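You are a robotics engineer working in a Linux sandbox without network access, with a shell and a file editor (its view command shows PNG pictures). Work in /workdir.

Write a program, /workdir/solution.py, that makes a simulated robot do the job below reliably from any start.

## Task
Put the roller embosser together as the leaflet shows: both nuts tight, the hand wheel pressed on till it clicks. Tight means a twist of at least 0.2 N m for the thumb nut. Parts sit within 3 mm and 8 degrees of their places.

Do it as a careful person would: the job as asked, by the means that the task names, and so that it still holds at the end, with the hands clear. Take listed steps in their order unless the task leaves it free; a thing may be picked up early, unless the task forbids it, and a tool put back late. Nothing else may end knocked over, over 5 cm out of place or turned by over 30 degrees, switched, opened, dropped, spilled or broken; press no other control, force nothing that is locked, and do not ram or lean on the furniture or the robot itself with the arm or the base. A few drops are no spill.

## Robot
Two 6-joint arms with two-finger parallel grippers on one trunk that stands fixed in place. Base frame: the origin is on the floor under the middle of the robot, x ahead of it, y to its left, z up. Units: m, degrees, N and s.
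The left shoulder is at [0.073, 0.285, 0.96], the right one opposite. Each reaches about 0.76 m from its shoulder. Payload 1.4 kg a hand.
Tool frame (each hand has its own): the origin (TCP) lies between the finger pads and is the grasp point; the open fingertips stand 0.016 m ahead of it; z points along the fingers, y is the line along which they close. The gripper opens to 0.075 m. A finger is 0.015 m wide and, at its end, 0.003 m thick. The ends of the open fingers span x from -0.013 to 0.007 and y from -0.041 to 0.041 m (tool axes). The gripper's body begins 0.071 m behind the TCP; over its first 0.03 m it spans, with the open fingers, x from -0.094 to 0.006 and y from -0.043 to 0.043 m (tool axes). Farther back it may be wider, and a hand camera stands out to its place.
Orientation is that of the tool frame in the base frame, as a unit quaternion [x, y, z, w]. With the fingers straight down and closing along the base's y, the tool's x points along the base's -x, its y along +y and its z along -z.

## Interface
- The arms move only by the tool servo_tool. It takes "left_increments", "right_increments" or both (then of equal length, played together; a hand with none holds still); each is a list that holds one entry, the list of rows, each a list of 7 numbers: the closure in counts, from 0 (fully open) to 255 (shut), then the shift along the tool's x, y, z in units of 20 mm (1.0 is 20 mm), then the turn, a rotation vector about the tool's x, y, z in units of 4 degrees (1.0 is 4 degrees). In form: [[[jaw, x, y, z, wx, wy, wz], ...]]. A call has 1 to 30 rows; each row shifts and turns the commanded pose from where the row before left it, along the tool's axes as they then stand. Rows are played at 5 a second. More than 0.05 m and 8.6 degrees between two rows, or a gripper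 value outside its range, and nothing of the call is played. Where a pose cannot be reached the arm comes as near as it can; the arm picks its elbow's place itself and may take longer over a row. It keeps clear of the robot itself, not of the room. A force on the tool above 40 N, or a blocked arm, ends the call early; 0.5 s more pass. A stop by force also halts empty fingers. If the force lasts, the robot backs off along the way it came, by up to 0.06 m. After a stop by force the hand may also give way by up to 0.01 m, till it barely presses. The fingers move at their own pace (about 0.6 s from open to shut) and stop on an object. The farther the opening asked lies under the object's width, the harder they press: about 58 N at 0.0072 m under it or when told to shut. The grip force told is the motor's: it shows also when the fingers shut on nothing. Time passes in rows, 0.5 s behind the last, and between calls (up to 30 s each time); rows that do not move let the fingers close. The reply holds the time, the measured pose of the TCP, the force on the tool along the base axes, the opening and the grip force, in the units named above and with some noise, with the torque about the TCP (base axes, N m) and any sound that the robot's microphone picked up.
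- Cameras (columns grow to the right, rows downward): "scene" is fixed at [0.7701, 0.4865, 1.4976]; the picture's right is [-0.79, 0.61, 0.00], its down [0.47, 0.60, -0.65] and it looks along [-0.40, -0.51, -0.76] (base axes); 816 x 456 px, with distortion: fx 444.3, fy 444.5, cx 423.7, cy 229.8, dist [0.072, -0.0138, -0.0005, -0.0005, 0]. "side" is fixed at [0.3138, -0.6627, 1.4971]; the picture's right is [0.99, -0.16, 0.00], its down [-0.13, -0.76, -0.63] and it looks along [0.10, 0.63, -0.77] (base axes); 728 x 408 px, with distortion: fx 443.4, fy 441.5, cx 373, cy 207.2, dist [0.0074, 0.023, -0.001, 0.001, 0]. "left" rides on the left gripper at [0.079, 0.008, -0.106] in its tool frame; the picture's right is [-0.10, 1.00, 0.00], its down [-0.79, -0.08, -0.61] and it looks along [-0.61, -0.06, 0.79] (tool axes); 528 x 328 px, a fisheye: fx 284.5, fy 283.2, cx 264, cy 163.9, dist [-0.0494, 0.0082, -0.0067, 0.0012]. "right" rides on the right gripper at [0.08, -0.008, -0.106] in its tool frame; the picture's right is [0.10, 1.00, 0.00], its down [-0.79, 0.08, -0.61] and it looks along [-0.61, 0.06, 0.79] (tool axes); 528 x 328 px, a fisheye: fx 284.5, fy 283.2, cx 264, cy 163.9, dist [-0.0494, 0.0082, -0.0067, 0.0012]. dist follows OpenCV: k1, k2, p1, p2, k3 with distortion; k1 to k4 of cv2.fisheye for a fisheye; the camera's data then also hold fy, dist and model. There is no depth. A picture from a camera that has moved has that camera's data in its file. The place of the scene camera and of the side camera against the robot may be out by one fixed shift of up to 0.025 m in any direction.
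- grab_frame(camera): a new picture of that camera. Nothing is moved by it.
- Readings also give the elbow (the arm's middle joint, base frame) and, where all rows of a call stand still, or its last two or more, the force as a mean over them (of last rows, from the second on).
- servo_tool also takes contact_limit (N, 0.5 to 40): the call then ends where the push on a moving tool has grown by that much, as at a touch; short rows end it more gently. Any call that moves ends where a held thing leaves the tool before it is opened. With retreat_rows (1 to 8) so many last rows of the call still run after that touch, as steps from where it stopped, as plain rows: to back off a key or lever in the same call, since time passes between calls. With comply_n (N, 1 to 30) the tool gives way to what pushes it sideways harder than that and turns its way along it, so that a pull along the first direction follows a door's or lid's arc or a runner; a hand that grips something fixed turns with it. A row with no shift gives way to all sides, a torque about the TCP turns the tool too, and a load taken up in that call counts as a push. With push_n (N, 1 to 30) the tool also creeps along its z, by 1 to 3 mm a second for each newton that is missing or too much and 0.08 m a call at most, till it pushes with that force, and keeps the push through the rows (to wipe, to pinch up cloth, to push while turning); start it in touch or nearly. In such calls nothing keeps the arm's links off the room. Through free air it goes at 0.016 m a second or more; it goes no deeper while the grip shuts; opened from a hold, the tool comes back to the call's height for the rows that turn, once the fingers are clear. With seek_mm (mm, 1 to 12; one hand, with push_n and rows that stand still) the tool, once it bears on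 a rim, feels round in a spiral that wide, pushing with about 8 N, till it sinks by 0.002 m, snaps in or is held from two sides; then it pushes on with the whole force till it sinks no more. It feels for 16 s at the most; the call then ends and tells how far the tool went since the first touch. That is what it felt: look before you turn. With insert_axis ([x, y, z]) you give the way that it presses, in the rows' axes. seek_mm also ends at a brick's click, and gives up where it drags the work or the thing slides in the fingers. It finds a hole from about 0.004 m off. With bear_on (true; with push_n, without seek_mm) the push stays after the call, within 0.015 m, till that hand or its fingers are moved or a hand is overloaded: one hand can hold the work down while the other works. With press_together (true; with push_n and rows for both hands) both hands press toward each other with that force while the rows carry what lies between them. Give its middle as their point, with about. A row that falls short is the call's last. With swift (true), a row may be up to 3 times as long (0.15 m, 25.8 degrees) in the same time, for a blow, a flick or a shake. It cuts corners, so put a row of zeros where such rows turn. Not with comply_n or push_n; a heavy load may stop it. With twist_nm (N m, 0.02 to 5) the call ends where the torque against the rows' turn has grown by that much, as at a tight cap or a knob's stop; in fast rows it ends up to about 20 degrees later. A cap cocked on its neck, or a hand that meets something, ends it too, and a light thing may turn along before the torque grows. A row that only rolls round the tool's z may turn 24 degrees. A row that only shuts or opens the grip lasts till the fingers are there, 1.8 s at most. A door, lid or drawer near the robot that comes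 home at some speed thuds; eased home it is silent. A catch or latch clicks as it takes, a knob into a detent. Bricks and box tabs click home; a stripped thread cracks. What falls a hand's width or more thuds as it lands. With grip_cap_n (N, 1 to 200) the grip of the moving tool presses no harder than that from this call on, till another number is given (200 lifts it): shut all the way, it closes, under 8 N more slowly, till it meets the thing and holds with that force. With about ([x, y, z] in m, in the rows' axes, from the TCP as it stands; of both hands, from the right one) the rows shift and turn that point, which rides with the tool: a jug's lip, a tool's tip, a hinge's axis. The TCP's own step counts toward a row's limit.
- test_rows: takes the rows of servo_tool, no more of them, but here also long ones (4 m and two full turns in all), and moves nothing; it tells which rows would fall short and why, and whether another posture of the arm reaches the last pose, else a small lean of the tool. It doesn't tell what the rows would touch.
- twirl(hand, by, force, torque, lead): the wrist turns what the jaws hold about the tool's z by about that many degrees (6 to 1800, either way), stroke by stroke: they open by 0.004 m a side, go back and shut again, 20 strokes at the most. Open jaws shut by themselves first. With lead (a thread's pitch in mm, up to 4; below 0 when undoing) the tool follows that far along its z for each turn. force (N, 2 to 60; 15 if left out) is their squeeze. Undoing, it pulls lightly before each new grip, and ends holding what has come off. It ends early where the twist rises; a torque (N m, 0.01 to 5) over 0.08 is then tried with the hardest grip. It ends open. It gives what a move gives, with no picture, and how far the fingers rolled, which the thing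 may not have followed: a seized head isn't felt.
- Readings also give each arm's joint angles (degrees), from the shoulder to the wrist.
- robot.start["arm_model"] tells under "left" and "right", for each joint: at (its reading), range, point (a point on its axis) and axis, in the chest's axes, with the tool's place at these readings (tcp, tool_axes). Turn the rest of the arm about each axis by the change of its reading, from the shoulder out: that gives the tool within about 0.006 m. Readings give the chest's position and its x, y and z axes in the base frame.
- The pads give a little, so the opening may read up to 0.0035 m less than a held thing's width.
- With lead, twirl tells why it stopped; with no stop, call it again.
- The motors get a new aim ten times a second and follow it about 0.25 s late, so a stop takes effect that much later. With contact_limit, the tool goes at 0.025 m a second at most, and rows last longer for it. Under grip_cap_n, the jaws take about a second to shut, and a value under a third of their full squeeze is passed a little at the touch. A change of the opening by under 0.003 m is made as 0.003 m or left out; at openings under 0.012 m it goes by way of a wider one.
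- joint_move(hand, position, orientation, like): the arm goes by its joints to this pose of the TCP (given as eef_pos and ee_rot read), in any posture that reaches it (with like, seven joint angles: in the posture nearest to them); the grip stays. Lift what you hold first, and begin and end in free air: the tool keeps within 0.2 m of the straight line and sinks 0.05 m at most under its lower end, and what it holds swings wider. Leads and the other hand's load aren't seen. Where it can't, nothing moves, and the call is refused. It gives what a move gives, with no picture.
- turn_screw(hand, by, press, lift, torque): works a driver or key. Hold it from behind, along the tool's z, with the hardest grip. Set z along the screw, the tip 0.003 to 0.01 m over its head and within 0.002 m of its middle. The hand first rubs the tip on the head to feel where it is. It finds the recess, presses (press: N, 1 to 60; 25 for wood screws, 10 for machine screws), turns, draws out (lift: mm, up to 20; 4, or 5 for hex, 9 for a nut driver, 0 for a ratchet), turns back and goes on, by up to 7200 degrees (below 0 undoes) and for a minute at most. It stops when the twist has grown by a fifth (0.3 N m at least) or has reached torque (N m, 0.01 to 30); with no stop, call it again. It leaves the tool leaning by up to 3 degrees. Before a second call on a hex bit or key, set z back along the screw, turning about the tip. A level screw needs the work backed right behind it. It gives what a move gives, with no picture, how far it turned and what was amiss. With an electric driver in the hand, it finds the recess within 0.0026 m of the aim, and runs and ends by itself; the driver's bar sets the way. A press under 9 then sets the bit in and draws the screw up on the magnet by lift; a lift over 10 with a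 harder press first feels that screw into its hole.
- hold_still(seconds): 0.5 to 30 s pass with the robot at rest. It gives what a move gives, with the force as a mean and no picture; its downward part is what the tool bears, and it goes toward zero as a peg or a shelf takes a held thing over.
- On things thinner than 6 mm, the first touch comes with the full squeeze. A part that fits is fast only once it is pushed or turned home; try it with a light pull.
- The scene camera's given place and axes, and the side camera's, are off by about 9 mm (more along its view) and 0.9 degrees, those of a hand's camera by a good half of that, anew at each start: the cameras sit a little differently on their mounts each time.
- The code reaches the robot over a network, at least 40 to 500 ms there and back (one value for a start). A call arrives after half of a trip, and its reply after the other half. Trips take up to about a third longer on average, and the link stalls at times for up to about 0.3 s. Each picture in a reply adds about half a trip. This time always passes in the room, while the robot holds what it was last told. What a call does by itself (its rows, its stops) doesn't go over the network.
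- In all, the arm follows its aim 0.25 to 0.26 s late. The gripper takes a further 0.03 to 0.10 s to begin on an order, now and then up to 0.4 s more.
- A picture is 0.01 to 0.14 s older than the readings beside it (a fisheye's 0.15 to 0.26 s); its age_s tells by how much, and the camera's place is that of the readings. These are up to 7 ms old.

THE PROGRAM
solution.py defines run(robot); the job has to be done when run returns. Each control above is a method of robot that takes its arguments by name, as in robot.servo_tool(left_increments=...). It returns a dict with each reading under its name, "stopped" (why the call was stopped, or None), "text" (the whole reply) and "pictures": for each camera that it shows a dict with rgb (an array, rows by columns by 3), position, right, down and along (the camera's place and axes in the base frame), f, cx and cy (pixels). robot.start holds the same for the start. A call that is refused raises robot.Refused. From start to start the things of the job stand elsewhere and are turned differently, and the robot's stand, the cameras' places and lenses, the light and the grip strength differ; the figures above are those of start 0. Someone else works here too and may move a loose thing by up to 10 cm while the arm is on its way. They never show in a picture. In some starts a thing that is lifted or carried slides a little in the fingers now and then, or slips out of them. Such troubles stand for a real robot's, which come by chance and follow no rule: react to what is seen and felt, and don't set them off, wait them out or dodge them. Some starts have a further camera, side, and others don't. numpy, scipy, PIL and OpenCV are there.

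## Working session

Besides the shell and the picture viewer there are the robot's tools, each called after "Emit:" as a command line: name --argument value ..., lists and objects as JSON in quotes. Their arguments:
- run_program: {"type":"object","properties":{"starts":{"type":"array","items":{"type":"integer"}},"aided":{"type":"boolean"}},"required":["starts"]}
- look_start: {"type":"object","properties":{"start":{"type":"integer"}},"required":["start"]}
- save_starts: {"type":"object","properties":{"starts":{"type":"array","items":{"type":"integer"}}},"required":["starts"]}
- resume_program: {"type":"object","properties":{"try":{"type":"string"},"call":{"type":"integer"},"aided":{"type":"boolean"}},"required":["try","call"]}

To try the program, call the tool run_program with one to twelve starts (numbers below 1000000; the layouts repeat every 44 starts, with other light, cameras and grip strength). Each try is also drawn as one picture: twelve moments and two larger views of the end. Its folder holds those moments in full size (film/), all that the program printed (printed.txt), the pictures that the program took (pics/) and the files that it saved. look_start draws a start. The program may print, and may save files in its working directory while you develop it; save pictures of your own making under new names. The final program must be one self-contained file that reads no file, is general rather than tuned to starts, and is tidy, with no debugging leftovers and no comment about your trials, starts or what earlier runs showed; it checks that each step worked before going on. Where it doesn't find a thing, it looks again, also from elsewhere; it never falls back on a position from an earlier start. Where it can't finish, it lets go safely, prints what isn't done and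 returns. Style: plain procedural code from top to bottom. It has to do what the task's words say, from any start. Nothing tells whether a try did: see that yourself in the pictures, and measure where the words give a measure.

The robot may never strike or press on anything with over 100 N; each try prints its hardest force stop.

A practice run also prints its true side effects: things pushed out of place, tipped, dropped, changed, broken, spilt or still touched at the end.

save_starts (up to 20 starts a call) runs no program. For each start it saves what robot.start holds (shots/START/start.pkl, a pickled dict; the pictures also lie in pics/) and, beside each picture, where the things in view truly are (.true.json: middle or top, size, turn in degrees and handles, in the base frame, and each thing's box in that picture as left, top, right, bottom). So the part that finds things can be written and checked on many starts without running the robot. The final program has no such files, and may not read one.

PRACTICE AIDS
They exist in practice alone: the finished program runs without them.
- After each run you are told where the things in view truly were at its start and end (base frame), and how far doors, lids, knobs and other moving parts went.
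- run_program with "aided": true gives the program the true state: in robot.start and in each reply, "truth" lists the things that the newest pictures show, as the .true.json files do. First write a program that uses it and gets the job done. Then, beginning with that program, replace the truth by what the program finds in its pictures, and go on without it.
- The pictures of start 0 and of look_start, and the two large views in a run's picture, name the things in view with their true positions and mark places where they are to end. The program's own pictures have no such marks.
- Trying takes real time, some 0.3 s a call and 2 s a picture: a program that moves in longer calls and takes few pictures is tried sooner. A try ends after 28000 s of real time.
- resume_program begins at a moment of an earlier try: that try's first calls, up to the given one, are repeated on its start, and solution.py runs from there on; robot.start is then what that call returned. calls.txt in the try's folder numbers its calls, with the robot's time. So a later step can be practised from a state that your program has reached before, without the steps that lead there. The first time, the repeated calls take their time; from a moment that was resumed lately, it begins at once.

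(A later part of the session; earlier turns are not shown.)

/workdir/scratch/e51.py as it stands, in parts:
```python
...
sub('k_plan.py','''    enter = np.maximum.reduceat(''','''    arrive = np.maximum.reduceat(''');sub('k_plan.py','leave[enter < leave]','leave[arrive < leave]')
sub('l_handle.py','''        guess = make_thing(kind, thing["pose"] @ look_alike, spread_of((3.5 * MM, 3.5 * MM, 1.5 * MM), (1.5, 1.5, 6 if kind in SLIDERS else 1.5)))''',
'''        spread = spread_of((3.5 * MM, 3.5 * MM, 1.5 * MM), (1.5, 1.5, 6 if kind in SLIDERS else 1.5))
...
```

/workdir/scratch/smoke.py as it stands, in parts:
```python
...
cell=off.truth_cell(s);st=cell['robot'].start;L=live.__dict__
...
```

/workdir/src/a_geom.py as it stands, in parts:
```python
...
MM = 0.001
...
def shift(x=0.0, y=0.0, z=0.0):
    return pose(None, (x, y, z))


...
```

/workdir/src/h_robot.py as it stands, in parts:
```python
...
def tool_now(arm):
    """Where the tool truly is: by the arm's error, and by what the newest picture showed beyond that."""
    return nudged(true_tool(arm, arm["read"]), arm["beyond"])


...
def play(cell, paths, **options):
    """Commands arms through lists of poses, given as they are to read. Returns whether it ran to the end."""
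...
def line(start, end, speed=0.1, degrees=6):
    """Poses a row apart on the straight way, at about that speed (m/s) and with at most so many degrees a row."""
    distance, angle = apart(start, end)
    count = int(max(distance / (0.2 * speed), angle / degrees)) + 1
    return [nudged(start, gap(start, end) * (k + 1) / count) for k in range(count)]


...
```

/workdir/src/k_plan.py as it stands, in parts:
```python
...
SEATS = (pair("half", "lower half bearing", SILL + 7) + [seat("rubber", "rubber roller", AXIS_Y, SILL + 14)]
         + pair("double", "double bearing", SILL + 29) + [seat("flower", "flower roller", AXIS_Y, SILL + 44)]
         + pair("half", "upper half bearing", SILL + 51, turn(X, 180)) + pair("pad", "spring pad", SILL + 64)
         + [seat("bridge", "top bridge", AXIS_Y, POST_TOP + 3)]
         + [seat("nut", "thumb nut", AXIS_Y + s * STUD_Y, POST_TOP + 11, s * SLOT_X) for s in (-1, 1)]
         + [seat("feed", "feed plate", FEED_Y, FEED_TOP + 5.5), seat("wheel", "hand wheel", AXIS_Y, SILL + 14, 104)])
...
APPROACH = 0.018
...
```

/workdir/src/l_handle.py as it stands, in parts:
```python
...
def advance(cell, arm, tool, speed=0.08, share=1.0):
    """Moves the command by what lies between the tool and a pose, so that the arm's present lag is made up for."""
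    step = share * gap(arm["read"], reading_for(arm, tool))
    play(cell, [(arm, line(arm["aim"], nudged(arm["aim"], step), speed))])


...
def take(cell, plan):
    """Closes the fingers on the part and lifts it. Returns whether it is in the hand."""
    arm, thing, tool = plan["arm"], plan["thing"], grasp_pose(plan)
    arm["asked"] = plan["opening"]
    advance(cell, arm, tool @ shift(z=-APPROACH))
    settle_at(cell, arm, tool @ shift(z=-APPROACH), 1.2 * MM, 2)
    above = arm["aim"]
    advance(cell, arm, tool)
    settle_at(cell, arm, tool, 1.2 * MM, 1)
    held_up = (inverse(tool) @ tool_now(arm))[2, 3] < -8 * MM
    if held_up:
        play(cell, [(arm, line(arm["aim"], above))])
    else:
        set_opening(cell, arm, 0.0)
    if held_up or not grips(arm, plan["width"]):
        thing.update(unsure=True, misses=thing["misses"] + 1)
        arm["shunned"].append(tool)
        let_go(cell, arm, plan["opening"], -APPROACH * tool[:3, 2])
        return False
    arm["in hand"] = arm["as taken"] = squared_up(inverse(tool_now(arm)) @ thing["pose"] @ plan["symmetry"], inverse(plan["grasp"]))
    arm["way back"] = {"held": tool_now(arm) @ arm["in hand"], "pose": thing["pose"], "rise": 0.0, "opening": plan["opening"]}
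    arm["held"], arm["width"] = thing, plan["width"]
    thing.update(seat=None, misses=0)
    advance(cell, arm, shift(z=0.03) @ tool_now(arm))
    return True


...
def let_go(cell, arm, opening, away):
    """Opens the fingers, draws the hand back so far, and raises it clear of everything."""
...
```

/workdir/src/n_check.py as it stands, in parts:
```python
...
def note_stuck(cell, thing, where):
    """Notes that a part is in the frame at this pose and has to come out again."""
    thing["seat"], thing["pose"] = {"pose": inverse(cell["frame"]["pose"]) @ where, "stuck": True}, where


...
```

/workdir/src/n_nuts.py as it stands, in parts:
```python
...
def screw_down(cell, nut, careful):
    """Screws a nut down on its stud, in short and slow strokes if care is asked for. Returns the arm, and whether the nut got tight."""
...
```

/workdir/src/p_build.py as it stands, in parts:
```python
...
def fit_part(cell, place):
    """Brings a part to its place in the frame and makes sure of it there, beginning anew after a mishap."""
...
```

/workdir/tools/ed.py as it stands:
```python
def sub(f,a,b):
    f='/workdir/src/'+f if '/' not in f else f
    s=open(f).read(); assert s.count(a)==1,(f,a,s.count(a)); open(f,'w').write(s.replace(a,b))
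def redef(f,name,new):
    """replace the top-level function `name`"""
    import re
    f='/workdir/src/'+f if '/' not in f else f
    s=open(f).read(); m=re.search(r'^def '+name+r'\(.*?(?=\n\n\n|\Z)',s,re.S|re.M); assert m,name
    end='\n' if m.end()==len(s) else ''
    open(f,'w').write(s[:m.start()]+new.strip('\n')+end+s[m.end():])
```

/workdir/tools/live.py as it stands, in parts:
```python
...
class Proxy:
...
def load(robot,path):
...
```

```bash
cd /workdir && export OMP_NUM_THREADS=1 OPENBLAS_NUM_THREADS=1 && python - <<'E'
import sys; sys.path[:0]=['tools']
from ed import *
sub('l_handle.py','''    arm["held"], arm["width"] = thing, plan["width"]
    thing.update(seat=None, misses=0)
    advance(cell, arm, shift(z=0.03) @ tool_now(arm))
    return True
''','''    arm["held"], arm["width"], seat_before, below = thing, plan["width"], thing["seat"], arm["aim"]
    thing.update(seat=None, misses=0)
    advance(cell, arm, shift(z=0.03) @ tool_now(arm))
    if seat_before and cell["reply"][arm["hand"] + "_wrist_force"][2] < -8.5:
        # The part is fast in the frame, which would come along with it.
        play(cell, [(arm, line(arm["aim"], below, 0.04))])
        let_go(cell, arm, plan["opening"], -APPROACH * tool[:3, 2])
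        thing["seat"] = seat_before
    return not thing["seat"]
''')
E
cat > solution.py <<'E'
import sys; sys.path.insert(0,'/workdir/tools')
from live import *
def run(robot):
    robot=Proxy(robot);cell=load(robot,'/workdir/runs/045_start934/nut356.pkl')
    nut=[t for t in cell['things'] if t['kind']=='nut' and t['seat']][0]
    arm,tight=screw_down(cell,nut,False);print(tight,nut['turns'])
    note_stuck(cell,nut,shift(z=max(6-nut['turns'],0)*MM)@cell['frame']['pose']@SEATS[11]['pose'])
    fit_part(cell,SEATS[11]);print('done')
E
python tools/lint.py | tail -5
```

```text
unused top ['run']
twice set()
patch unused  undefined {'boxes'} shadows 
strings once ['nij,nj->ni', 'position', 'ni,nij->nj', 'swift', 'feed plate', 'hand wheel', ' did not go in', '_grip_width', '_increments', 'point', 'thumb nut', 'vi,gij,vj->vg', 'Stopped:', 'Not done:', 'down', 'along', 'ij', 'text', 'snap', 'click', '_eef_pos', 'ZY', 'spring pad', 'top bridge', ' was found', 'ZYX', 'left the tool', 'arm_model', 'chest position', '_wrist_force', 'no ', ', ', '_finger_force', '_wrist_torque', '_ee_rot', 'double bearing', 'flower roller', 'rubber roller']
lines 2800 longest 140 >140: 0
```

Emit:
resume_program --try "045_start934" --call 356 --aided true

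```text
start 934: the program ran to its end; ended at 813 s after 118 calls; force stops 0; side effects: none; picture: runs/047_start934/film.png
truly, at the start (base frame, m): embosser frame middle [0.474, 0.07, 0.805], turned -77.0 degrees; half bearing middle [0.527, -0.304, 0.747], turned 133.0 degrees; double bearing middle [0.399, 0.213, 0.764], turned 0.0 degrees; half bearing middle [0.432, -0.23, 0.756], turned -89.0 degrees; spring pad middle [0.413, -0.167, 0.755], turned 32.0 degrees; half bearing middle [0.566, -0.236, 0.756], turned -39.0 degrees; double bearing middle [0.642, -0.268, 0.76], turned -174.0 degrees; half bearing middle [0.496, -0.067, 0.756], turned -89.0 degrees; spring pad middle [0.497, -0.175, 0.755], turned -89.0 degrees; rubber roller middle [0.439, 0.353, 0.764], turned 1.0 degrees; flower roller middle [0.516, 0.363, 0.764], turned -179.0 degrees; top bridge middle [0.696, 0.396, 0.751], turned -178.0 degrees; feed plate middle [0.641, -0.156, 0.762], turned -89.0 degrees; thumb nut middle [0.586, -0.132, 0.754], turned -78.0 degrees; thumb nut middle [0.474, -0.308, 0.745], turned 119.0 degrees; hand wheel middle [0.566, -0.076, 0.773], turned -179.0 degrees
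truly, at the end (base frame, m): embosser frame middle [0.447, 0.053, 0.805], turned 127.0 degrees; half bearing middle [0.385, 0.107, 0.78], turned 127.0 degrees; double bearing middle [0.481, -0.021, 0.802], turned 127.0 degrees; half bearing middle [0.386, 0.107, 0.824], turned -53.0 degrees; spring pad middle [0.385, 0.107, 0.837], turned 126.0 degrees; half bearing middle [0.481, -0.021, 0.78], turned -53.0 degrees; double bearing middle [0.385, 0.107, 0.802], turned -53.0 degrees; half bearing middle [0.481, -0.022, 0.824], turned -53.0 degrees; spring pad middle [0.481, -0.022, 0.837], turned -53.0 degrees; rubber roller middle [0.428, 0.051, 0.786], turned -143.0 degrees; flower roller middle [0.433, 0.043, 0.817], turned 36.0 degrees; top bridge middle [0.433, 0.042, 0.847], turned 127.0 degrees; feed plate middle [0.641, -0.156, 0.762], turned -89.0 degrees; thumb nut middle [0.586, -0.132, 0.754], turned -78.0 degrees; thumb nut middle [0.497, -0.009, 0.855], turned -135.0 degrees; hand wheel middle [0.566, -0.076, 0.773], turned -179.0 degrees
False 0.75
done
```

```bash
cd /workdir && cut -c1-150 runs/047_start934/log.txt | grep -v "   fit\|CHECK\|SAVED" | head -150
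```

```text
[357]        lag [ 1.72 -0.89  4.4  -0.13 -0.58  0.01] F [3.5, 1.5, 0.4] T [0.0, 0.02, 0.0] w 0.0428 
[358] look F0.59 [0.25 1.93 0.19]
[359]        lag [ 0.25 -2.16  2.2  -0.25 -0.46 -0.17] F [1.3, 1.0, 0.2] T [-0.08, 0.0, 0.02] w 0.0428 
[360]        lag [ 1.16 -1.16  2.49 -0.35 -0.49 -0.17] F [-10.2, -3.8, -2.5] T [-0.03, -0.08, 0.04] w 0.0428 
[361]        lag [-2.49 -5.77 -1.5  -1.04  1.2   0.16] F [-6.1, -6.2, 1.1] T [0.06, 0.06, 0.08] w 0.0247 
[362]        lag [-3.74  0.64 -5.21 -0.95  1.28  0.21] F [-3.7, -1.7, -1.9] T [0.07, 0.05, -0.03] w 0.0428 
[363]        lag [ 1.62 -5.64 -4.02 -0.9   0.15  0.17] F [-4.7, -6.2, -0.2] T [-0.02, 0.13, 0.07] w 0.0236 
[364]        lag [-3.93 -1.92 -5.33 -0.87  1.28 -0.05] F [-5.1, -1.5, -1.0] T [-0.08, 0.01, -0.04] w 0.0433 
[365]        lag [-1.51 -2.18  2.95 -0.32  0.72  0.14] F [2.6, 2.7, 0.9] T [-0.04, 0.01, 0.04] w 0.0215 
[366]        lag [ 0.39  0.82  3.85  0.17 -0.44  0.12] F [3.3, 3.22, 1.5] T [-0.04, 0.03, 0.0] w 0.0426 
[367]        lag [-0.82 -0.01 -0.13 -0.19  0.04  0.1 ] F [0.7, 0.2, -0.1] T [-0.02, 0.02, 0.01] w 0.0426 
[367] SCREWED False 0.8 t=582
[367] ==== SEAT 11 thumb nut t=582
[367] PLAN nut t=582 cpu 1.0 left cost 24 moves 1 rise 0.0 open 40 w 26 skew 0
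[371] look F0.71 [-0.6  -2.46 -0.09]
[378] take True w 24.3 [-1.49  0.    1.38  0.   -0.17  0.  ]
[381] look F0.64 [ 1.5  -0.38  1.33] P0.62,0.70/224 slip [ 0.54  0.01 -0.11  0.21 -0.39  0.08] at [ 3.9  -0.61 11.9  -0.93 -1.09 -0.99] true [(array([
[384]    r1  -3.5 [ 2.97 -1.46 12.18 -0.47 -0.98  0.04] [-10.2, 2.9, -15.1]
[385]    r1  -3.5 [ 1.96 -1.34 11.76 -0.34 -0.99  0.19] [1.1, -0.6, -13.4]
[386]    r8   0.0 [ 1.14 -1.61 10.76  0.04 -0.67  0.58] [8.9, -4.4, -12.6]
[387]    r8   0.0 [ 1.78 -0.32 11.37  0.16 -0.77  0.56] [-3.1, 0.4, -13.1]
[387]   enter 10.4 -> 11.4
[390] look F0.65 [ 0.84 -0.93  0.83] P0.65,0.77/214 slip [ 0.35 -0.01 -0.16  0.19 -0.46  0.07] at [ 4.08  1.2  14.63  0.42 -1.4  -0.6 ] true [(array([
[393]    r1  -3.5 [ 4.32 -0.03 15.71  0.13 -1.17  0.05] [-6.2, 2.9, -15.6]
[394]    r1  -3.5 [ 3.64  0.01 14.8   0.27 -1.3   0.18] [-5.7, 3.4, -15.0]
[395]    r8   0.0 [ 2.24 -0.57 13.38  0.4  -1.31  0.32] [-14.4, 6.8, -16.3]
[396]    r8   0.0 [ 2.75 -2.09 14.09  0.4  -0.88  0.54] [-6.8, 2.8, -15.8]
[396]   enter 11.4 -> 14.1
[399]    r1 -15.0 [ 1.98 -1.25 15.23 -0.33 -0.59  0.5 ] [3.1, -1.3, -10.5]
[401] put_in True
[403] look F0.33 [1.51 3.77 0.93]
[404]        lag [ 2.04  0.69 -1.79 -0.16  0.59 -0.24] F [3.1, 1.0, 1.6] T [-0.01, 0.04, 0.05] w 0.0312 
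[405]        lag [ 3.28 -1.53  4.92  0.01 -0.55 -0.04] F [3.1, 1.3, 1.4] T [-0.01, 0.01, 0.01] w 0.0426 
[406] look F0.56 [0.62 3.97 0.86]
[407]        lag [ 3.31 -1.28  0.83 -0.19 -0.46 -0.03] F [-5.2, -2.0, -0.4] T [-0.02, -0.03, 0.0] w 0.0426 
[408]        lag [-2.7  -5.08 -5.56 -1.16  1.28 -0.04] F [-5.2, -6.8, 0.0] T [0.04, 0.08, 0.09] w 0.0245 
[409]        lag [-1.39 -0.28 -0.67 -0.72  0.46  0.08] F [8.7, 4.0, -0.4] T [0.0, 0.06, -0.02] w 0.0426 
[410]        lag [ 2.82 -1.68 -4.77 -0.25 -0.08  0.15] F [-4.0, -4.8, -0.6] T [-0.1, 0.18, 0.1] w 0.0238 
[411]        lag [-2.17 -1.33 -4.57 -0.7   0.64  0.04] F [8.7, 3.6, -0.2] T [-0.07, 0.04, -0.05] w 0.0426 
[412]        lag [-2.77 -5.87 -6.94 -1.37  1.46  0.  ] F [-7.6, -7.7, -1.3] T [0.05, 0.09, 0.09] w 0.0236 
[413]        lag [-3.   -0.92 -6.64 -0.88  0.93  0.21] F [7.1, 3.6, 0.4] T [-0.04, 0.04, -0.06] w 0.0426 
[414]        lag [ 0.98  0.11  3.73 -0.07 -0.36  0.11] F [-2.7, -3.9, -0.2] T [0.06, 0.02, 0.04] w 0.0217 
[415]        lag [ 0.18 -0.69 -0.57 -0.17 -0.21  0.18] F [4.37, 3.44, 1.19] T [0.01, -0.01, -0.02] w 0.0426 
[416]        lag [ 2.16  0.67  3.85  0.01 -0.74  0.27] F [1.9, 2.4, 2.4] T [-0.03, 0.03, 0.03] w 0.0426 
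[416] SCREWED False 1.0 t=667
[418] look F0.69 [ 1.12  0.02 -0.49]
[420] look F0.52 [ 0.31 -2.04 -0.02]
[422] look F0.47 [-0.14 -0.05  0.09]
[422] DOES NOT SIT
[423]        lag [-0.38  1.51  2.45 -0.09 -0.35 -0.11] F [0.1, -0.1, 0.7] T [0.0, 0.01, -0.01] w 0.0426 
[424] look F0.55 [-0.19  0.49  0.14]
[425]        lag [ 0.56  1.3   4.09 -0.27 -0.35  0.19] F [4.6, 3.1, 1.4] T [-0.04, 0.06, -0.04] w 0.0426 
[426]        lag [ 0.33  0.96  1.52 -0.32 -0.16  0.38] F [-3.5, -1.9, 1.0] T [-0.02, 0.02, -0.02] w 0.0426 
[427]        lag [ 0.05  0.95 -0.14 -0.31  0.    0.17] F [-0.7, -0.1, 0.7] T [-0.04, 0.0, 0.0] w 0.0426 
[428]        lag [-1.13  1.8  -1.44  0.2  -0.08  0.58] F [-7.6, -6.5, 0.6] T [0.07, -0.07, 0.1] w 0.0238 
[429]        lag [-0.55  1.25  2.76  0.01 -0.25 -0.13] F [3.9, 2.9, 0.3] T [-0.09, 0.03, -0.1] w 0.0428 
[430]        lag [0.16 0.76 2.69 0.1  0.04 0.55] F [3.6, 2.8, 0.6] T [-0.15, 0.14, 0.07] w 0.0243 
[431]        lag [ 0.11  2.35  4.09  0.08 -0.38  0.01] F [-6.1, -2.9, 0.2] T [0.04, 0.01, -0.06] w 0.0433 
[432]        lag [ 0.79  0.51  4.08  0.17 -0.3   0.7 ] F [-2.6, -3.0, -0.3] T [-0.04, 0.04, 0.07] w 0.0249 
[433]        lag [ 0.82  1.36  3.88  0.1  -0.69  0.19] F [4.4, 2.3, 0.1] T [-0.09, 0.02, -0.08] w 0.0429 
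[434]        lag [-0.28  1.18  3.33  0.11 -0.3   0.45] F [-8.6, -7.4, 0.2] T [0.03, 0.01, 0.08] w 0.0249 
[435]        lag [ 0.62  0.77  2.82  0.12 -0.67  0.1 ] F [-7.2, -3.2, -0.9] T [-0.03, -0.07, -0.11] w 0.0428 
[436]        lag [-0.34 -0.87  2.38  0.15  0.03  0.33] F [-6.2, -5.5, -0.4] T [-0.02, -0.12, 0.08] w 0.0236 
[437]        lag [-0.97  1.58  2.17  0.1  -0.65  0.04] F [-7.8, -3.8, -1.6] T [0.0, -0.04, -0.03] w 0.0426 
[438]        lag [-0.23  0.65  1.88 -0.07 -0.06  0.75] F [-7.7, -7.3, -0.7] T [0.18, -0.06, 0.08] w 0.0239 
[439]        lag [ 0.98  1.19  2.38  0.1  -0.23  0.05] F [-6.9, -2.8, -1.5] T [0.03, -0.06, -0.11] w 0.0429 
[440]        lag [ 1.99 -1.55  2.24  0.01 -0.32 -0.17] F [3.6, 3.2, 0.5] T [-0.04, 0.02, 0.08] w 0.0249 
[441]        lag [-0.01  2.7   2.74  0.28 -0.69  0.1 ] F [5.7, 2.8, 0.7] T [0.01, 0.11, -0.02] w 0.0428 
[442]        lag [-0.34  0.79  3.06  0.24  0.14  0.47] F [4.2, 2.8, 1.2] T [0.06, 0.08, 0.01] w 0.0251 
[443]        lag [ 0.49  1.11  2.96 -0.01 -0.41 -0.17] F [-5.3, -2.1, -0.8] T [0.01, -0.04, -0.06] w 0.0429 
[444]        lag [-1.03  0.58  2.53  0.01  0.04  0.42] F [-6.8, -5.3, 1.2] T [0.08, -0.05, 0.11] w 0.0234 
[445]        lag [ 0.75  1.86  3.43  0.25 -0.85  0.06] F [1.4, 0.5, 0.2] T [-0.03, -0.01, -0.08] w 0.0433 
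[446]        lag [ 0.26  0.46  2.86  0.15 -0.44  0.22] F [-5.9, -4.5, 0.5] T [-0.01, -0.08, 0.06] w 0.0239 
[447]        lag [ 0.35  1.82  2.66  0.36 -0.76 -0.01] F [-8.8, -3.3, -0.8] T [-0.02, -0.05, -0.06] w 0.0429 
[448]        lag [ 0.64  0.1   2.14  0.16 -0.44  0.69] F [0.3, 0.2, 0.7] T [-0.09, 0.05, 0.06] w 0.0249 
[449]        lag [ 0.36  1.88  1.54  0.12 -0.63 -0.05] F [7.0, 3.4, 1.2] T [0.02, 0.1, -0.06] w 0.0428 
[450]        lag [-0.5   0.41 -0.22  0.03 -0.07  0.31] F [-7.7, -5.9, 0.1] T [0.09, -0.04, 0.11] w 0.0249 
[451]        lag [ 1.21  0.54  4.08  0.33 -0.92 -0.05] F [-2.2, -0.7, -0.1] T [-0.06, -0.02, -0.07] w 0.0429 
[452]        lag [-1.36 -0.32  3.42  0.01 -0.07  0.42] F [-7.0, -7.5, -0.1] T [0.22, -0.07, 0.09] w 0.0234 
[453]        lag [-0.48  2.    3.12  0.3  -0.58  0.3 ] F [-1.9, -0.1, 0.4] T [-0.08, 0.02, -0.01] w 0.0433 
[454]        lag [ 0.33  0.24  2.82  0.11 -0.19  0.45] F [-7.1, -6.0, 0.0] T [0.09, -0.04, 0.11] w 0.0239 
[455]        lag [-0.43  0.81  1.62  0.13 -0.53  0.23] F [-9.1, -4.1, -1.1] T [-0.02, -0.04, -0.08] w 0.0429 
[456]        lag [ 0.18 -0.87  0.58 -0.08 -0.06  0.28] F [-7.4, -6.4, -0.7] T [0.11, -0.07, 0.06] w 0.0247 
[457]        lag [-1.82  1.81  1.68 -0.12 -0.53  0.06] F [-9.0, -3.3, -0.6] T [0.06, -0.04, -0.05] w 0.0428 
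[458]        lag [-0.95  0.05  1.34  0.2  -0.19  0.58] F [-4.9, -3.4, 0.4] T [-0.02, -0.04, 0.1] w 0.0251 
[459]        lag [ 0.73  1.62  3.84  0.33 -0.92 -0.05] F [-1.1, -0.3, 0.3] T [-0.08, 0.03, -0.08] w 0.0429 
[460]        lag [ 1.65 -1.12  4.26  0.34 -0.56  0.39] F [0.6, 1.2, 0.0] T [-0.07, 0.04, 0.05] w 0.0234 
[461]        lag [ 0.69  1.58  3.15  0.58 -0.92  0.12] F [0.2, 0.6, 0.0] T [0.0, -0.02, -0.08] w 0.0433 
[462]        lag [ 0.18  1.12  2.98  0.26 -0.67  0.72] F [4.1, 3.9, 1.7] T [-0.01, 0.1, 0.15] w 0.0241 
[463]        lag [-0.51  0.19  0.78  0.19 -0.62  0.21] F [-6.7, -3.4, -0.1] T [-0.03, -0.07, -0.03] w 0.0431 
[464] STOPPED servo_tool stopped in row 7 (right hand): the torque grew by the amount asked; the commanded pose is now the measured one
[464]        lag [0. 0. 0. 0. 0. 0.] F [-2.4, -1.7, -0.5] T [0.0, 0.18, -0.04] w 0.0249 stopped in row 7 (right hand): the torque grew by the amount a
[465]        lag [-0.5   2.1   3.45  0.44 -0.24  0.55] F [3.8, 2.4, 0.1] T [0.02, 0.05, -0.06] w 0.0429 
[466]        lag [-1.13  2.33  3.77  0.58 -0.23  0.66] F [0.4, -0.1, 0.2] T [0.0, 0.02, -0.01] w 0.0429 
[467]        lag [-0.53  2.83  3.07  0.4  -0.27  0.91] F [-1.47, -0.25, 0.79] T [-0.04, -0.11, 0.03] w 0.0234 
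[468]        lag [ 0.05  2.42  3.07  0.39 -0.6   2.5 ] F [2.5, 0.7, 1.8] T [-0.29, 0.0, 0.22] w 0.0234 
[469]        lag [ 0.48  2.11  2.07  0.41 -0.9   3.06] F [0.7, 0.1, 1.5] T [-0.02, -0.21, 0.31] w 0.0234 
[470]        lag [ 0.74  2.17  1.77  0.32 -1.13  3.87] F [2.7, 0.8, 1.1] T [-0.24, -0.13, 0.45] w 0.0234 
[470]   tighten True
[471]        lag [-0.36  1.37 -0.13  0.42 -0.08  1.37] F [0.82, 0.57, 0.02] T [0.02, -0.01, 0.11] w 0.0433 
[472]        lag [-1.97  1.33 -3.9   0.32  0.43  1.16] F [0.4, -0.4, -1.1] T [-0.01, -0.05, 0.03] w 0.0433 
[472] SCREWED True 5.1 t=811
[474] look F0.50 [-0.52  0.63  0.03]
```

```bash
cd /workdir && cp scratch/solution_045.py solution.py; awk -F'[][]' '$2>=371 && $2<=402' runs/047_start934/moves.txt | cut -c1-110; sed -n 1,170p src/m_seat.py
```

```text
[372] l [489.4 -14.  892.5] tilt 20 F [9.6, -3.9, 0.5] w 40.1
[373] l [486.1 -13.9 886.9] tilt 20 F [0.8, -1.2, -1.0] w 40.1
[374] l [487.3 -14.2 890.5] tilt 20 F [-0.9, 0.8, -0.9] w 40.1
[375] l [486.2 -20.5 879.9] tilt 21 F [-7.2, 2.7, -0.8] w 40.1
[376] l [486.1 -22.4 878.9] tilt 21 F [-8.2, 4.2, -0.4] w 40.1
[377] l [485.8 -21.6 877.5] tilt 21 F [0.2, 0.6, 0.2] w 24.3
[378] l [486.6 -18.8 879.3] tilt 18 F [-6.7, 4.5, -7.7] w 24.3
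[379] l [488.5 -18.2 880.4] tilt 18 F [5.2, -3.8, -8.5] w 24.3
[380] l [487.6 -15.6 884. ] tilt 19 F [-6.6, 1.2, -13.2] w 24.3
[382] l [488.7 -14.6 884.7] tilt 19 F [-7.3, 2.3, -15.8] w 24.3
[383] l [489.  -15.1 885.6] tilt 19 F [9.4, -4.2, -13.7] w 24.3
[384] l [488.9 -15.8 884.3] tilt 19 F [-10.2, 2.9, -15.1] w 24.3
[385] l [489.4 -16.7 883.9] tilt 19 F [1.1, -0.6, -13.4] w 24.3
[386] l [490.1 -17.1 882.9] tilt 20 F [8.9, -4.4, -12.6] w 24.1
[387] l [488.7 -17.3 883.5] tilt 20 F [-3.1, 0.4, -13.1] w 23.8
[388] l [487.9 -16.8 885.7] tilt 20 F [-5.4, 1.9, -15.5] w 23.6
[389] l [488.4 -16.4 886.2] tilt 20 F [-4.1, 0.8, -16.4] w 23.4
[391] l [488.5 -16.  888.3] tilt 20 F [6.4, -3.0, -13.0] w 23.4
[393] l [489.2 -15.5 887.3] tilt 20 F [-6.2, 2.9, -15.6] w 23.4
[394] l [489.6 -16.1 886.4] tilt 20 F [-5.7, 3.4, -15.0] w 23.4
[395] l [490.9 -16.9 885. ] tilt 20 F [-14.4, 6.8, -16.3] w 23.2
[396] l [491.8 -15.5 885.7] tilt 20 F [-6.8, 2.8, -15.8] w 23.2
[397] l [491.3 -16.4 886.6] tilt 20 F [-13.4, 6.4, -17.5] w 23.2
[398] l [491.  -15.9 888.2] tilt 19 F [-6.5, 2.9, -18.2] w 23.2
[399] l [491.4 -16.7 886.9] tilt 20 F [3.1, -1.3, -10.5] w 23.2
[400] l [499.6 -40.6 962.2] tilt 31 F [-0.5, 1.3, 0.0] w 31.2
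[401] l [499.9 -40.  981.6] tilt 31 F [-5.0, 2.0, -1.8] w 31.2
[402] l [469.2 -34.8 912.7] tilt 35 F [-1.1, 1.0, -1.9] w 31.2


# ---------------------------------------------------------------- putting parts into the frame

# How far a nut slides onto its stud before the thread takes it.
NUT_LEAD_IN = 4 * MM
# Where a part is first held and looked at (mm): so far beside its way in, and so far before it would touch.
FIRST_HOVER = {"feed": (0, -15, 15), "wheel": (0, 0, 40)}
# How far short of its place a part may be let go; the others slide home by themselves once they are guided.
MOST_SHORT = {"bridge": 4 * MM, "feed": 4 * MM, "wheel": 6 * MM}
# Spots at which a part is tried (mm), along and across the camera's line of sight; distances along it are seen less well.
TRIAL_SPOTS = [(0, 0), (1.5, 0), (-1.3, 0), (3, 0), (0.7, 1.3), (0.7, -1.3), (-2.7, 0), (0.4, 0),
               (2.2, 1.3), (2.2, -1.3), (4.4, 0), (-0.8, 1.3), (-0.8, -1.3), (0.7, 2.6), (0.7, -2.6), (1, 0)]


def guide_axes(kind):
    """Two directions across the way on which a part goes in, and the direction that it comes from, in the frame's axes."""
    return np.transpose([Y, Z, X]) if kind == "wheel" else np.eye(3)


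def tool_for(cell, arm, place, rise, aside=(0, 0)):
    """The tool pose that has the held part so far off a place given in the frame's own axes."""
    return cell["frame"]["pose"] @ shift(*guide_axes(arm["held"]["kind"]) @ np.r_[aside, rise]) @ place @ inverse(arm["in hand"])


def offset_now(cell, arm, place):
    """From a place in the frame to the held part, along its guide axes."""
    return (apply(inverse(cell["frame"]["pose"]), arm["held"]["pose"][:3, 3]) - place[:3, 3]) @ guide_axes(arm["held"]["kind"])


def steer(cell, arm, place, shifts, speed=0.04):
    """Takes the command through these shifts along the held part's guide axes. Returns the part's offset after that."""
    axes = cell["frame"]["pose"][:3, :3] @ guide_axes(arm["held"]["kind"])
    aims = [arm["aim"]] + [shift(*axes @ one) @ arm["aim"] for one in shifts]
    play(cell, [(arm, [step for a, b in zip(aims, aims[1:]) for step in line(a, b, speed)])])
    return offset_now(cell, arm, place)


def ring(radius):
    """Shifts that go once round and back to the middle."""
    return [radius * spin(angle * Z) @ X for angle in np.arange(7) * np.pi / 3] + [np.zeros(3)]


def enter(cell, arm, place, entry, aside):
    """Lowers the held part in small steps, keeping it in line, and feels round where it rests. Returns the rise that it gets to."""
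    offsets = [offset_now(cell, arm, place)]
    while offsets[-1][2] > entry - 2 * MM and len(offsets) < 14:
        offsets.append(steer(cell, arm, place, [np.r_[0.6 * (aside - offsets[-1][:2]), -3.5 * MM]]))
        span = 2 if offsets[-1][2] < entry + 4 * MM else 4
        if len(offsets) > span and offsets[-1 - span][2] - offsets[-1][2] < 2 * MM:
            break
    for radius in (4 * MM, 6 * MM):
        if offsets[-1][2] > entry - 2 * MM:
            offsets.append(steer(cell, arm, place, ring(radius)))
    return offsets[-1][2]


def slide_down(cell, arm, place, goal, lean=0.0):
    """Slides the guided part down to a rise, leaning so far along the first guide axis. Returns the rise that it gets to."""
    level = rise = offset_now(cell, arm, place)[2]
    lowest, stalls = goal - (4 if goal > 1.5 * MM else 6) * MM, 0
    while rise > goal + 1.5 * MM and stalls < (2 if rise < goal + 8 * MM else 4):
        step, before = np.array([lean, 0, max(level - 18 * MM, rise - 20 * MM, lowest) - level]), rise
        level, lean = level + step[2], 0.0
        rise = steer(cell, arm, place, [step + aside for aside in ring(stalls * 2.5 * MM)] if stalls else [step], 0.045)[2]
        stalls += before - rise < 1.5 * MM or level <= lowest
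    return rise


def slip_past_collar(cell, arm, place, goal):
    """A bearing may land on the collar of the roller under it: then it drags the roller inward and comes down again."""
    outward, rise = np.sign(place[0, 3]) * X, offset_now(cell, arm, place)[2]
    for attempt in range(3):
        if rise > goal + 3.5 * MM or rise > 3.3 * MM and attempt == 0:
            dragging = [-4 * Z, -4 * Z - 13 * outward, 13 * Z - 4 * outward, 13 * Z + 2 * outward, np.zeros(3)]
            rise = steer(cell, arm, place, np.array(dragging) * MM)[2]
    return rise


def entry_rise(kind, place):
    """The rise over its place at which a part comes level with the top of the posts or pins, or with the end of the stub."""
    if kind == "wheel":
        return 14 * MM
    top = {"bridge": STUD_TOP, "nut": STUD_TOP, "feed": FEED_PIN_TOP}.get(kind, POST_TOP) * MM
    return top - (place[2, 3] - COLLAR if kind in ROLLERS else apply(place, SHAPES[kind]["corners"])[:, 2].min())


def near_hole(arm):
    """The held feed plate's hole that is next to the fingers, in the plate's own axes."""
    return FEED_X * MM * np.sign(inverse(arm["in hand"])[0, 3]) * X


def tipped(arm, place, degrees):
    """The feed plate's place, turned about its near hole so that the far end is up."""
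    return place @ nudged(np.eye(4), np.r_[0, 0, 0, np.radians(degrees) * np.cross(Z, unit(near_hole(arm)))], near_hole(arm))


def swing_onto_pin(cell, arm, place):
    """With the feed plate's near hole on its pin, lowers the far end and swings it to and fro over the other pin."""
    levelling = gap(arm["held"]["pose"], cell["frame"]["pose"] @ tipped(arm, place, -1))[3:]
    pivot = apply(arm["aim"] @ arm["in hand"], near_hole(arm))
    aims = [arm["aim"]] + [nudged(arm["aim"], np.r_[-7 * MM * Z, levelling + np.radians(swing) * Z], pivot) for swing in (0, 3, -3, 2, 0)]
    play(cell, [(arm, [step for a, b in zip(aims, aims[1:]) for step in line(a, b, 0.03, 1.2)])])


def line_up(cell, arm, place, rise, aside=(0, 0)):
    """Brings the held part to rest over its place, looking again after each long correction. Returns whether that is in sight and reach."""
    for _ in range(3):
        view = look_at_frame(cell, arm)
        tool = tool_for(cell, arm, place, rise, aside)
        if not view["frame seen"] or joint_room(arm, tool) < -6:
            return False
        distance, angle = apart(tool_now(arm), tool)
        settle_at(cell, arm, tool, 1.2 * MM, 2)
        if distance < 0.015 and angle < 3:
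            break
    return True


def bring_home(cell, arm, place, entry, goal):
    """Takes a part that seems to have found its way in down to a rise. Returns whether it got far enough to be let go."""
    kind = arm["held"]["kind"]
    over_roller = kind == "double" or kind == "half" and place[2, 3] > 0.05
    far_enough = MOST_SHORT.get(kind, max(goal + 3.5 * MM, entry - 8 * MM))
    if kind == "feed":
        swing_onto_pin(cell, arm, place)
    if slide_down(cell, arm, place, goal, 3 * MM * np.sign(place[0, 3]) * over_roller) < far_enough and over_roller:
        slip_past_collar(cell, arm, place, goal)
    if kind == "wheel":
        look_at_frame(cell, arm)
    return offset_now(cell, arm, place)[2] < far_enough


def feel_way_in(cell, arm, place, entry, goal):
    """Tries the held part at its place and at spots round it, till it is guided and goes home. Returns whether it did."""
    kind, rim = arm["held"]["kind"], entry
    entering = tipped(arm, place, 3) if kind == "feed" else place
    sight = unit((arm["held"]["pose"] - tool_now(arm) @ arm["mount"])[:3, 3] @ cell["frame"]["pose"][:3, :3] @ guide_axes(kind)[:, :2])
    for along, across in TRIAL_SPOTS:
        aside = (along * sight + across * sight[::-1] * (-1, 1)) * MM
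        if not line_up(cell, arm, entering, rim + 7 * MM, aside):
            break
        rise = enter(cell, arm, entering, rim, aside)
        if rise < rim - 2 * MM and bring_home(cell, arm, place, entry, goal):
            return True
        rim = max(entry, min(rise, entry + 3 * MM))
        settle_at(cell, arm, tool_for(cell, arm, entering, rim + 11 * MM), 4 * MM, 2)
        if kind == "nut" and offset_now(cell, arm, place)[2] < rise + 2.5 * MM:
            # It doesn't come up under a light pull, so the thread has taken it.
            steer(cell, arm, place, [-0.015 * Z])
            return True
    return False


def put_in(cell, plan, seat_pose):
    """Puts the held part into its place and lets it go. Returns whether it did."""
    arm, kind = plan["arm"], plan["thing"]["kind"]
    place = seat_pose @ plan["release"]["symmetry"]
    entry, hover = entry_rise(kind, place), np.array(FIRST_HOVER.get(kind, (0, 0, 15))) * MM
    travel(cell, arm, tool_for(cell, arm, place, entry + hover[2], hover[:2]))
    if kind in ROLLERS:
        if not line_up(cell, arm, place, entry + 5 * MM):
            return False
        entry = COLLAR - 2 * MM
        advance(cell, arm, tool_for(cell, arm, place, entry + 14 * MM), 0.05)
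    if not feel_way_in(cell, arm, place, entry, {"nut": entry - NUT_LEAD_IN, "wheel": 2 * MM}.get(kind, plan["release"]["rise"])):
        arm["shunned"].append(tool_now(arm))
        return False
    let_go(cell, arm, plan["release"]["opening"], 0.02 * Z)
    return True
```

```bash
cd /workdir && export OMP_NUM_THREADS=1 OPENBLAS_NUM_THREADS=1 && python - <<'E'
import sys; sys.path[:0]=['tools']
from ed import *
sub('l_handle.py','''    advance(cell, arm, shift(z=0.03) @ tool_now(arm))
    if seat_before and cell["reply"][arm["hand"] + "_wrist_force"][2] < -8.5:
        # The part is fast in the frame, which would come along with it.
        play(cell, [(arm, line(arm["aim"], below, 0.04))])
        let_go(cell, arm, plan["opening"], -APPROACH * tool[:3, 2])
        thing["seat"] = seat_before
    return not thing["seat"]
''','''    for lift, free_load in ((0.03, 5), (0.015, 9)):
        advance(cell, arm, shift(z=lift) @ tool_now(arm))
        if not seat_before or -cell["reply"][arm["hand"] + "_wrist_force"][2] < free_load:
            return True
    # The part is fast in the frame, which would come along with it.
    play(cell, [(arm, line(arm["aim"], below, 0.04))])
    let_go(cell, arm, plan["opening"], -APPROACH * tool[:3, 2])
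    thing["seat"] = seat_before
    return False
''')
E
python tools/lint.py | tail -1; cat tools/build.sh; head -30 scratch/smoke.py; (time python scratch/smoke.py 3 0.1 1 2>&1 | tail -5) 2>&1 & (time python scratch/r1.py scratch/r1_new.pkl $(ls -d runs/045_start* | head -8) 2>&1 | tail) ; wait
```

```text
lines 2802 longest 140 >140: 0
#!/bin/bash
cd /workdir; cat scratch/head.txt src/*.py > solution.py; python -c "
import importlib.util as u
s=u.spec_from_file_location('s','/workdir/solution.py');m=u.module_from_spec(s);s.loader.exec_module(m);print('built',m.run)"; rm -rf __pycache__
# runs the program's logic against a kinematic fake; vision results are forced. usage: smoke.py layout failure_rate seed
import sys,os; sys.path[:0]=['/workdir/tools']
os.makedirs('/tmp/smoke'+sys.argv[3],exist_ok=True);os.chdir('/tmp/smoke'+sys.argv[3])
import live
from live import *
import off,random
s,P,seed=int(sys.argv[1]),float(sys.argv[2]),int(sys.argv[3]);random.seed(seed)
cell=off.truth_cell(s);st=cell['robot'].start;L=live.__dict__
for a in cell['arms']: a['white']=np.array([200.,200,200])
for t in cell['things']: t['support']=.5
bad=lambda w=1: random.random()<P*w
class Fake:
    Refused=RuntimeError;start=st
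    def __init__(s): s.p={a['hand']:a['read'] for a in cell['arms']};s.w={'left':.075,'right':.075};s.t=0;s.n=0
    def rep(s,stopped=None,text=''):
        r=dict(text=text,stopped=stopped,time_s=s.t)
        for h,p in s.p.items(): r.update({h+'_eef_pos':p[:3,3],h+'_ee_rot':Rotation.from_matrix(p[:3,:3]).as_quat(),h+'_grip_width':s.w[h],h+'_finger_force':50,h+'_wrist_force':[0,0,0],h+'_wrist_torque':[0,0,.4]})
        return r
    def servo_tool(s,**k):
        stop=None
        for a in cell['arms']:
            h=a['hand']
            for row in k.get(h+'_increments',[[]])[0]:
                assert len(row)==7 and np.isfinite(row).all()
                f=3 if k.get('swift') else 1
                assert np.linalg.norm(row[1:4])*.02<=.05*f and np.linalg.norm(row[4:])*4<=8.6*f,row
                s.p[h]=s.p[h]@pose(spin(np.radians(4*np.array(row[4:]))),.02*np.array(row[1:4]));s.t+=.2
                s.w[h]=max(.075*(1-row[0]/255),(G.get('w') or 0)*(0 if bad(.004) else 1))
        if 'twist_nm' in k: s.n+=1;stop='twist' if s.n%5==0 else None
        return s.rep(stop,'heard: snap' if G.get('press') and not bad() else '')
[379] NOTE heard: snap
[379]        lag [ 0.  0.  0.  0. -0. -0.] F [0, 0, 0] T [0, 0, 0.4] w 0.066 
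[379] PRESSED True t=319
[380] END t=324 cpu 20


real	0m20.683s
user	0m19.587s
sys	0m0.589s
real	3m5.820s
user	3m4.406s
sys	0m1.318s
```

```bash
cd /workdir && export OMP_NUM_THREADS=1 OPENBLAS_NUM_THREADS=1 && python - <<'E'
import pickle
for x in pickle.load(open('scratch/r1_new.pkl','rb')):
    if x['kind'] in('feed','bridge') and x['taken']: print(x['run'],x['kind'],'%.1f'%(x['err']*1000),'%.2f %.2f'%(x['support'],x['distinct']))
E
tools/build.sh && cp solution.py scratch/solution_048.py && head -30 solution.py && grep -n "^\s*#" solution.py | wc -l && grep -n "print(" solution.py
```

```text
045_start1000 bridge 2.1 0.68 0.33
045_start1000 feed 2.7 0.64 0.31
045_start1002 bridge 2.2 0.72 0.44
045_start1002 feed 2.6 0.66 0.30
045_start1003 bridge 2.2 0.56 0.32
045_start1003 feed 1.6 0.53 0.20
045_start1004 bridge 2.9 0.70 0.35
045_start1004 feed 3.5 0.69 0.41
045_start1005 bridge 1.9 0.71 0.51
045_start1005 feed 1.1 0.65 0.29
045_start924 bridge 5.9 0.64 0.36
045_start924 feed 5.8 0.68 0.32
045_start934 bridge 3.5 0.64 0.31
045_start934 feed 2.9 0.62 0.31
045_start942 bridge 1.5 0.67 0.44
045_start942 feed 1.8 0.68 0.41
built <function run at 0x7f875c2a6b60>
"""Puts the roller embosser together in the leaflet's order.

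The hand cameras survey the table and the parts are found by fitting their edges. The frame is slid to where both
hands reach it. Each part is then taken, laid down and taken anew if need be, felt into its place and checked there.
The nuts are screwed down till they take the torque, and the hand wheel is squeezed on till it is heard to click.
"""

import cv2
import numpy as np
from scipy.optimize import least_squares
from scipy.spatial import ConvexHull
from scipy.spatial.transform import Rotation

MM = 0.001
BEVEL = 0.8 * MM
X, Y, Z = np.eye(3)


# ---------------------------------------------------------------- poses (4 x 4 matrices)

def pose(rotation=None, position=(0, 0, 0)):
    result = np.eye(4)
    if rotation is not None:
        result[:3, :3] = rotation
    result[:3, 3] = position
    return result


def shift(x=0.0, y=0.0, z=0.0):
    return pose(None, (x, y, z))
45
2806:        print("Stopped:", trouble)
2807:        print("Not done:", ", ".join(place["name"] for place in SEATS[done:]))
```

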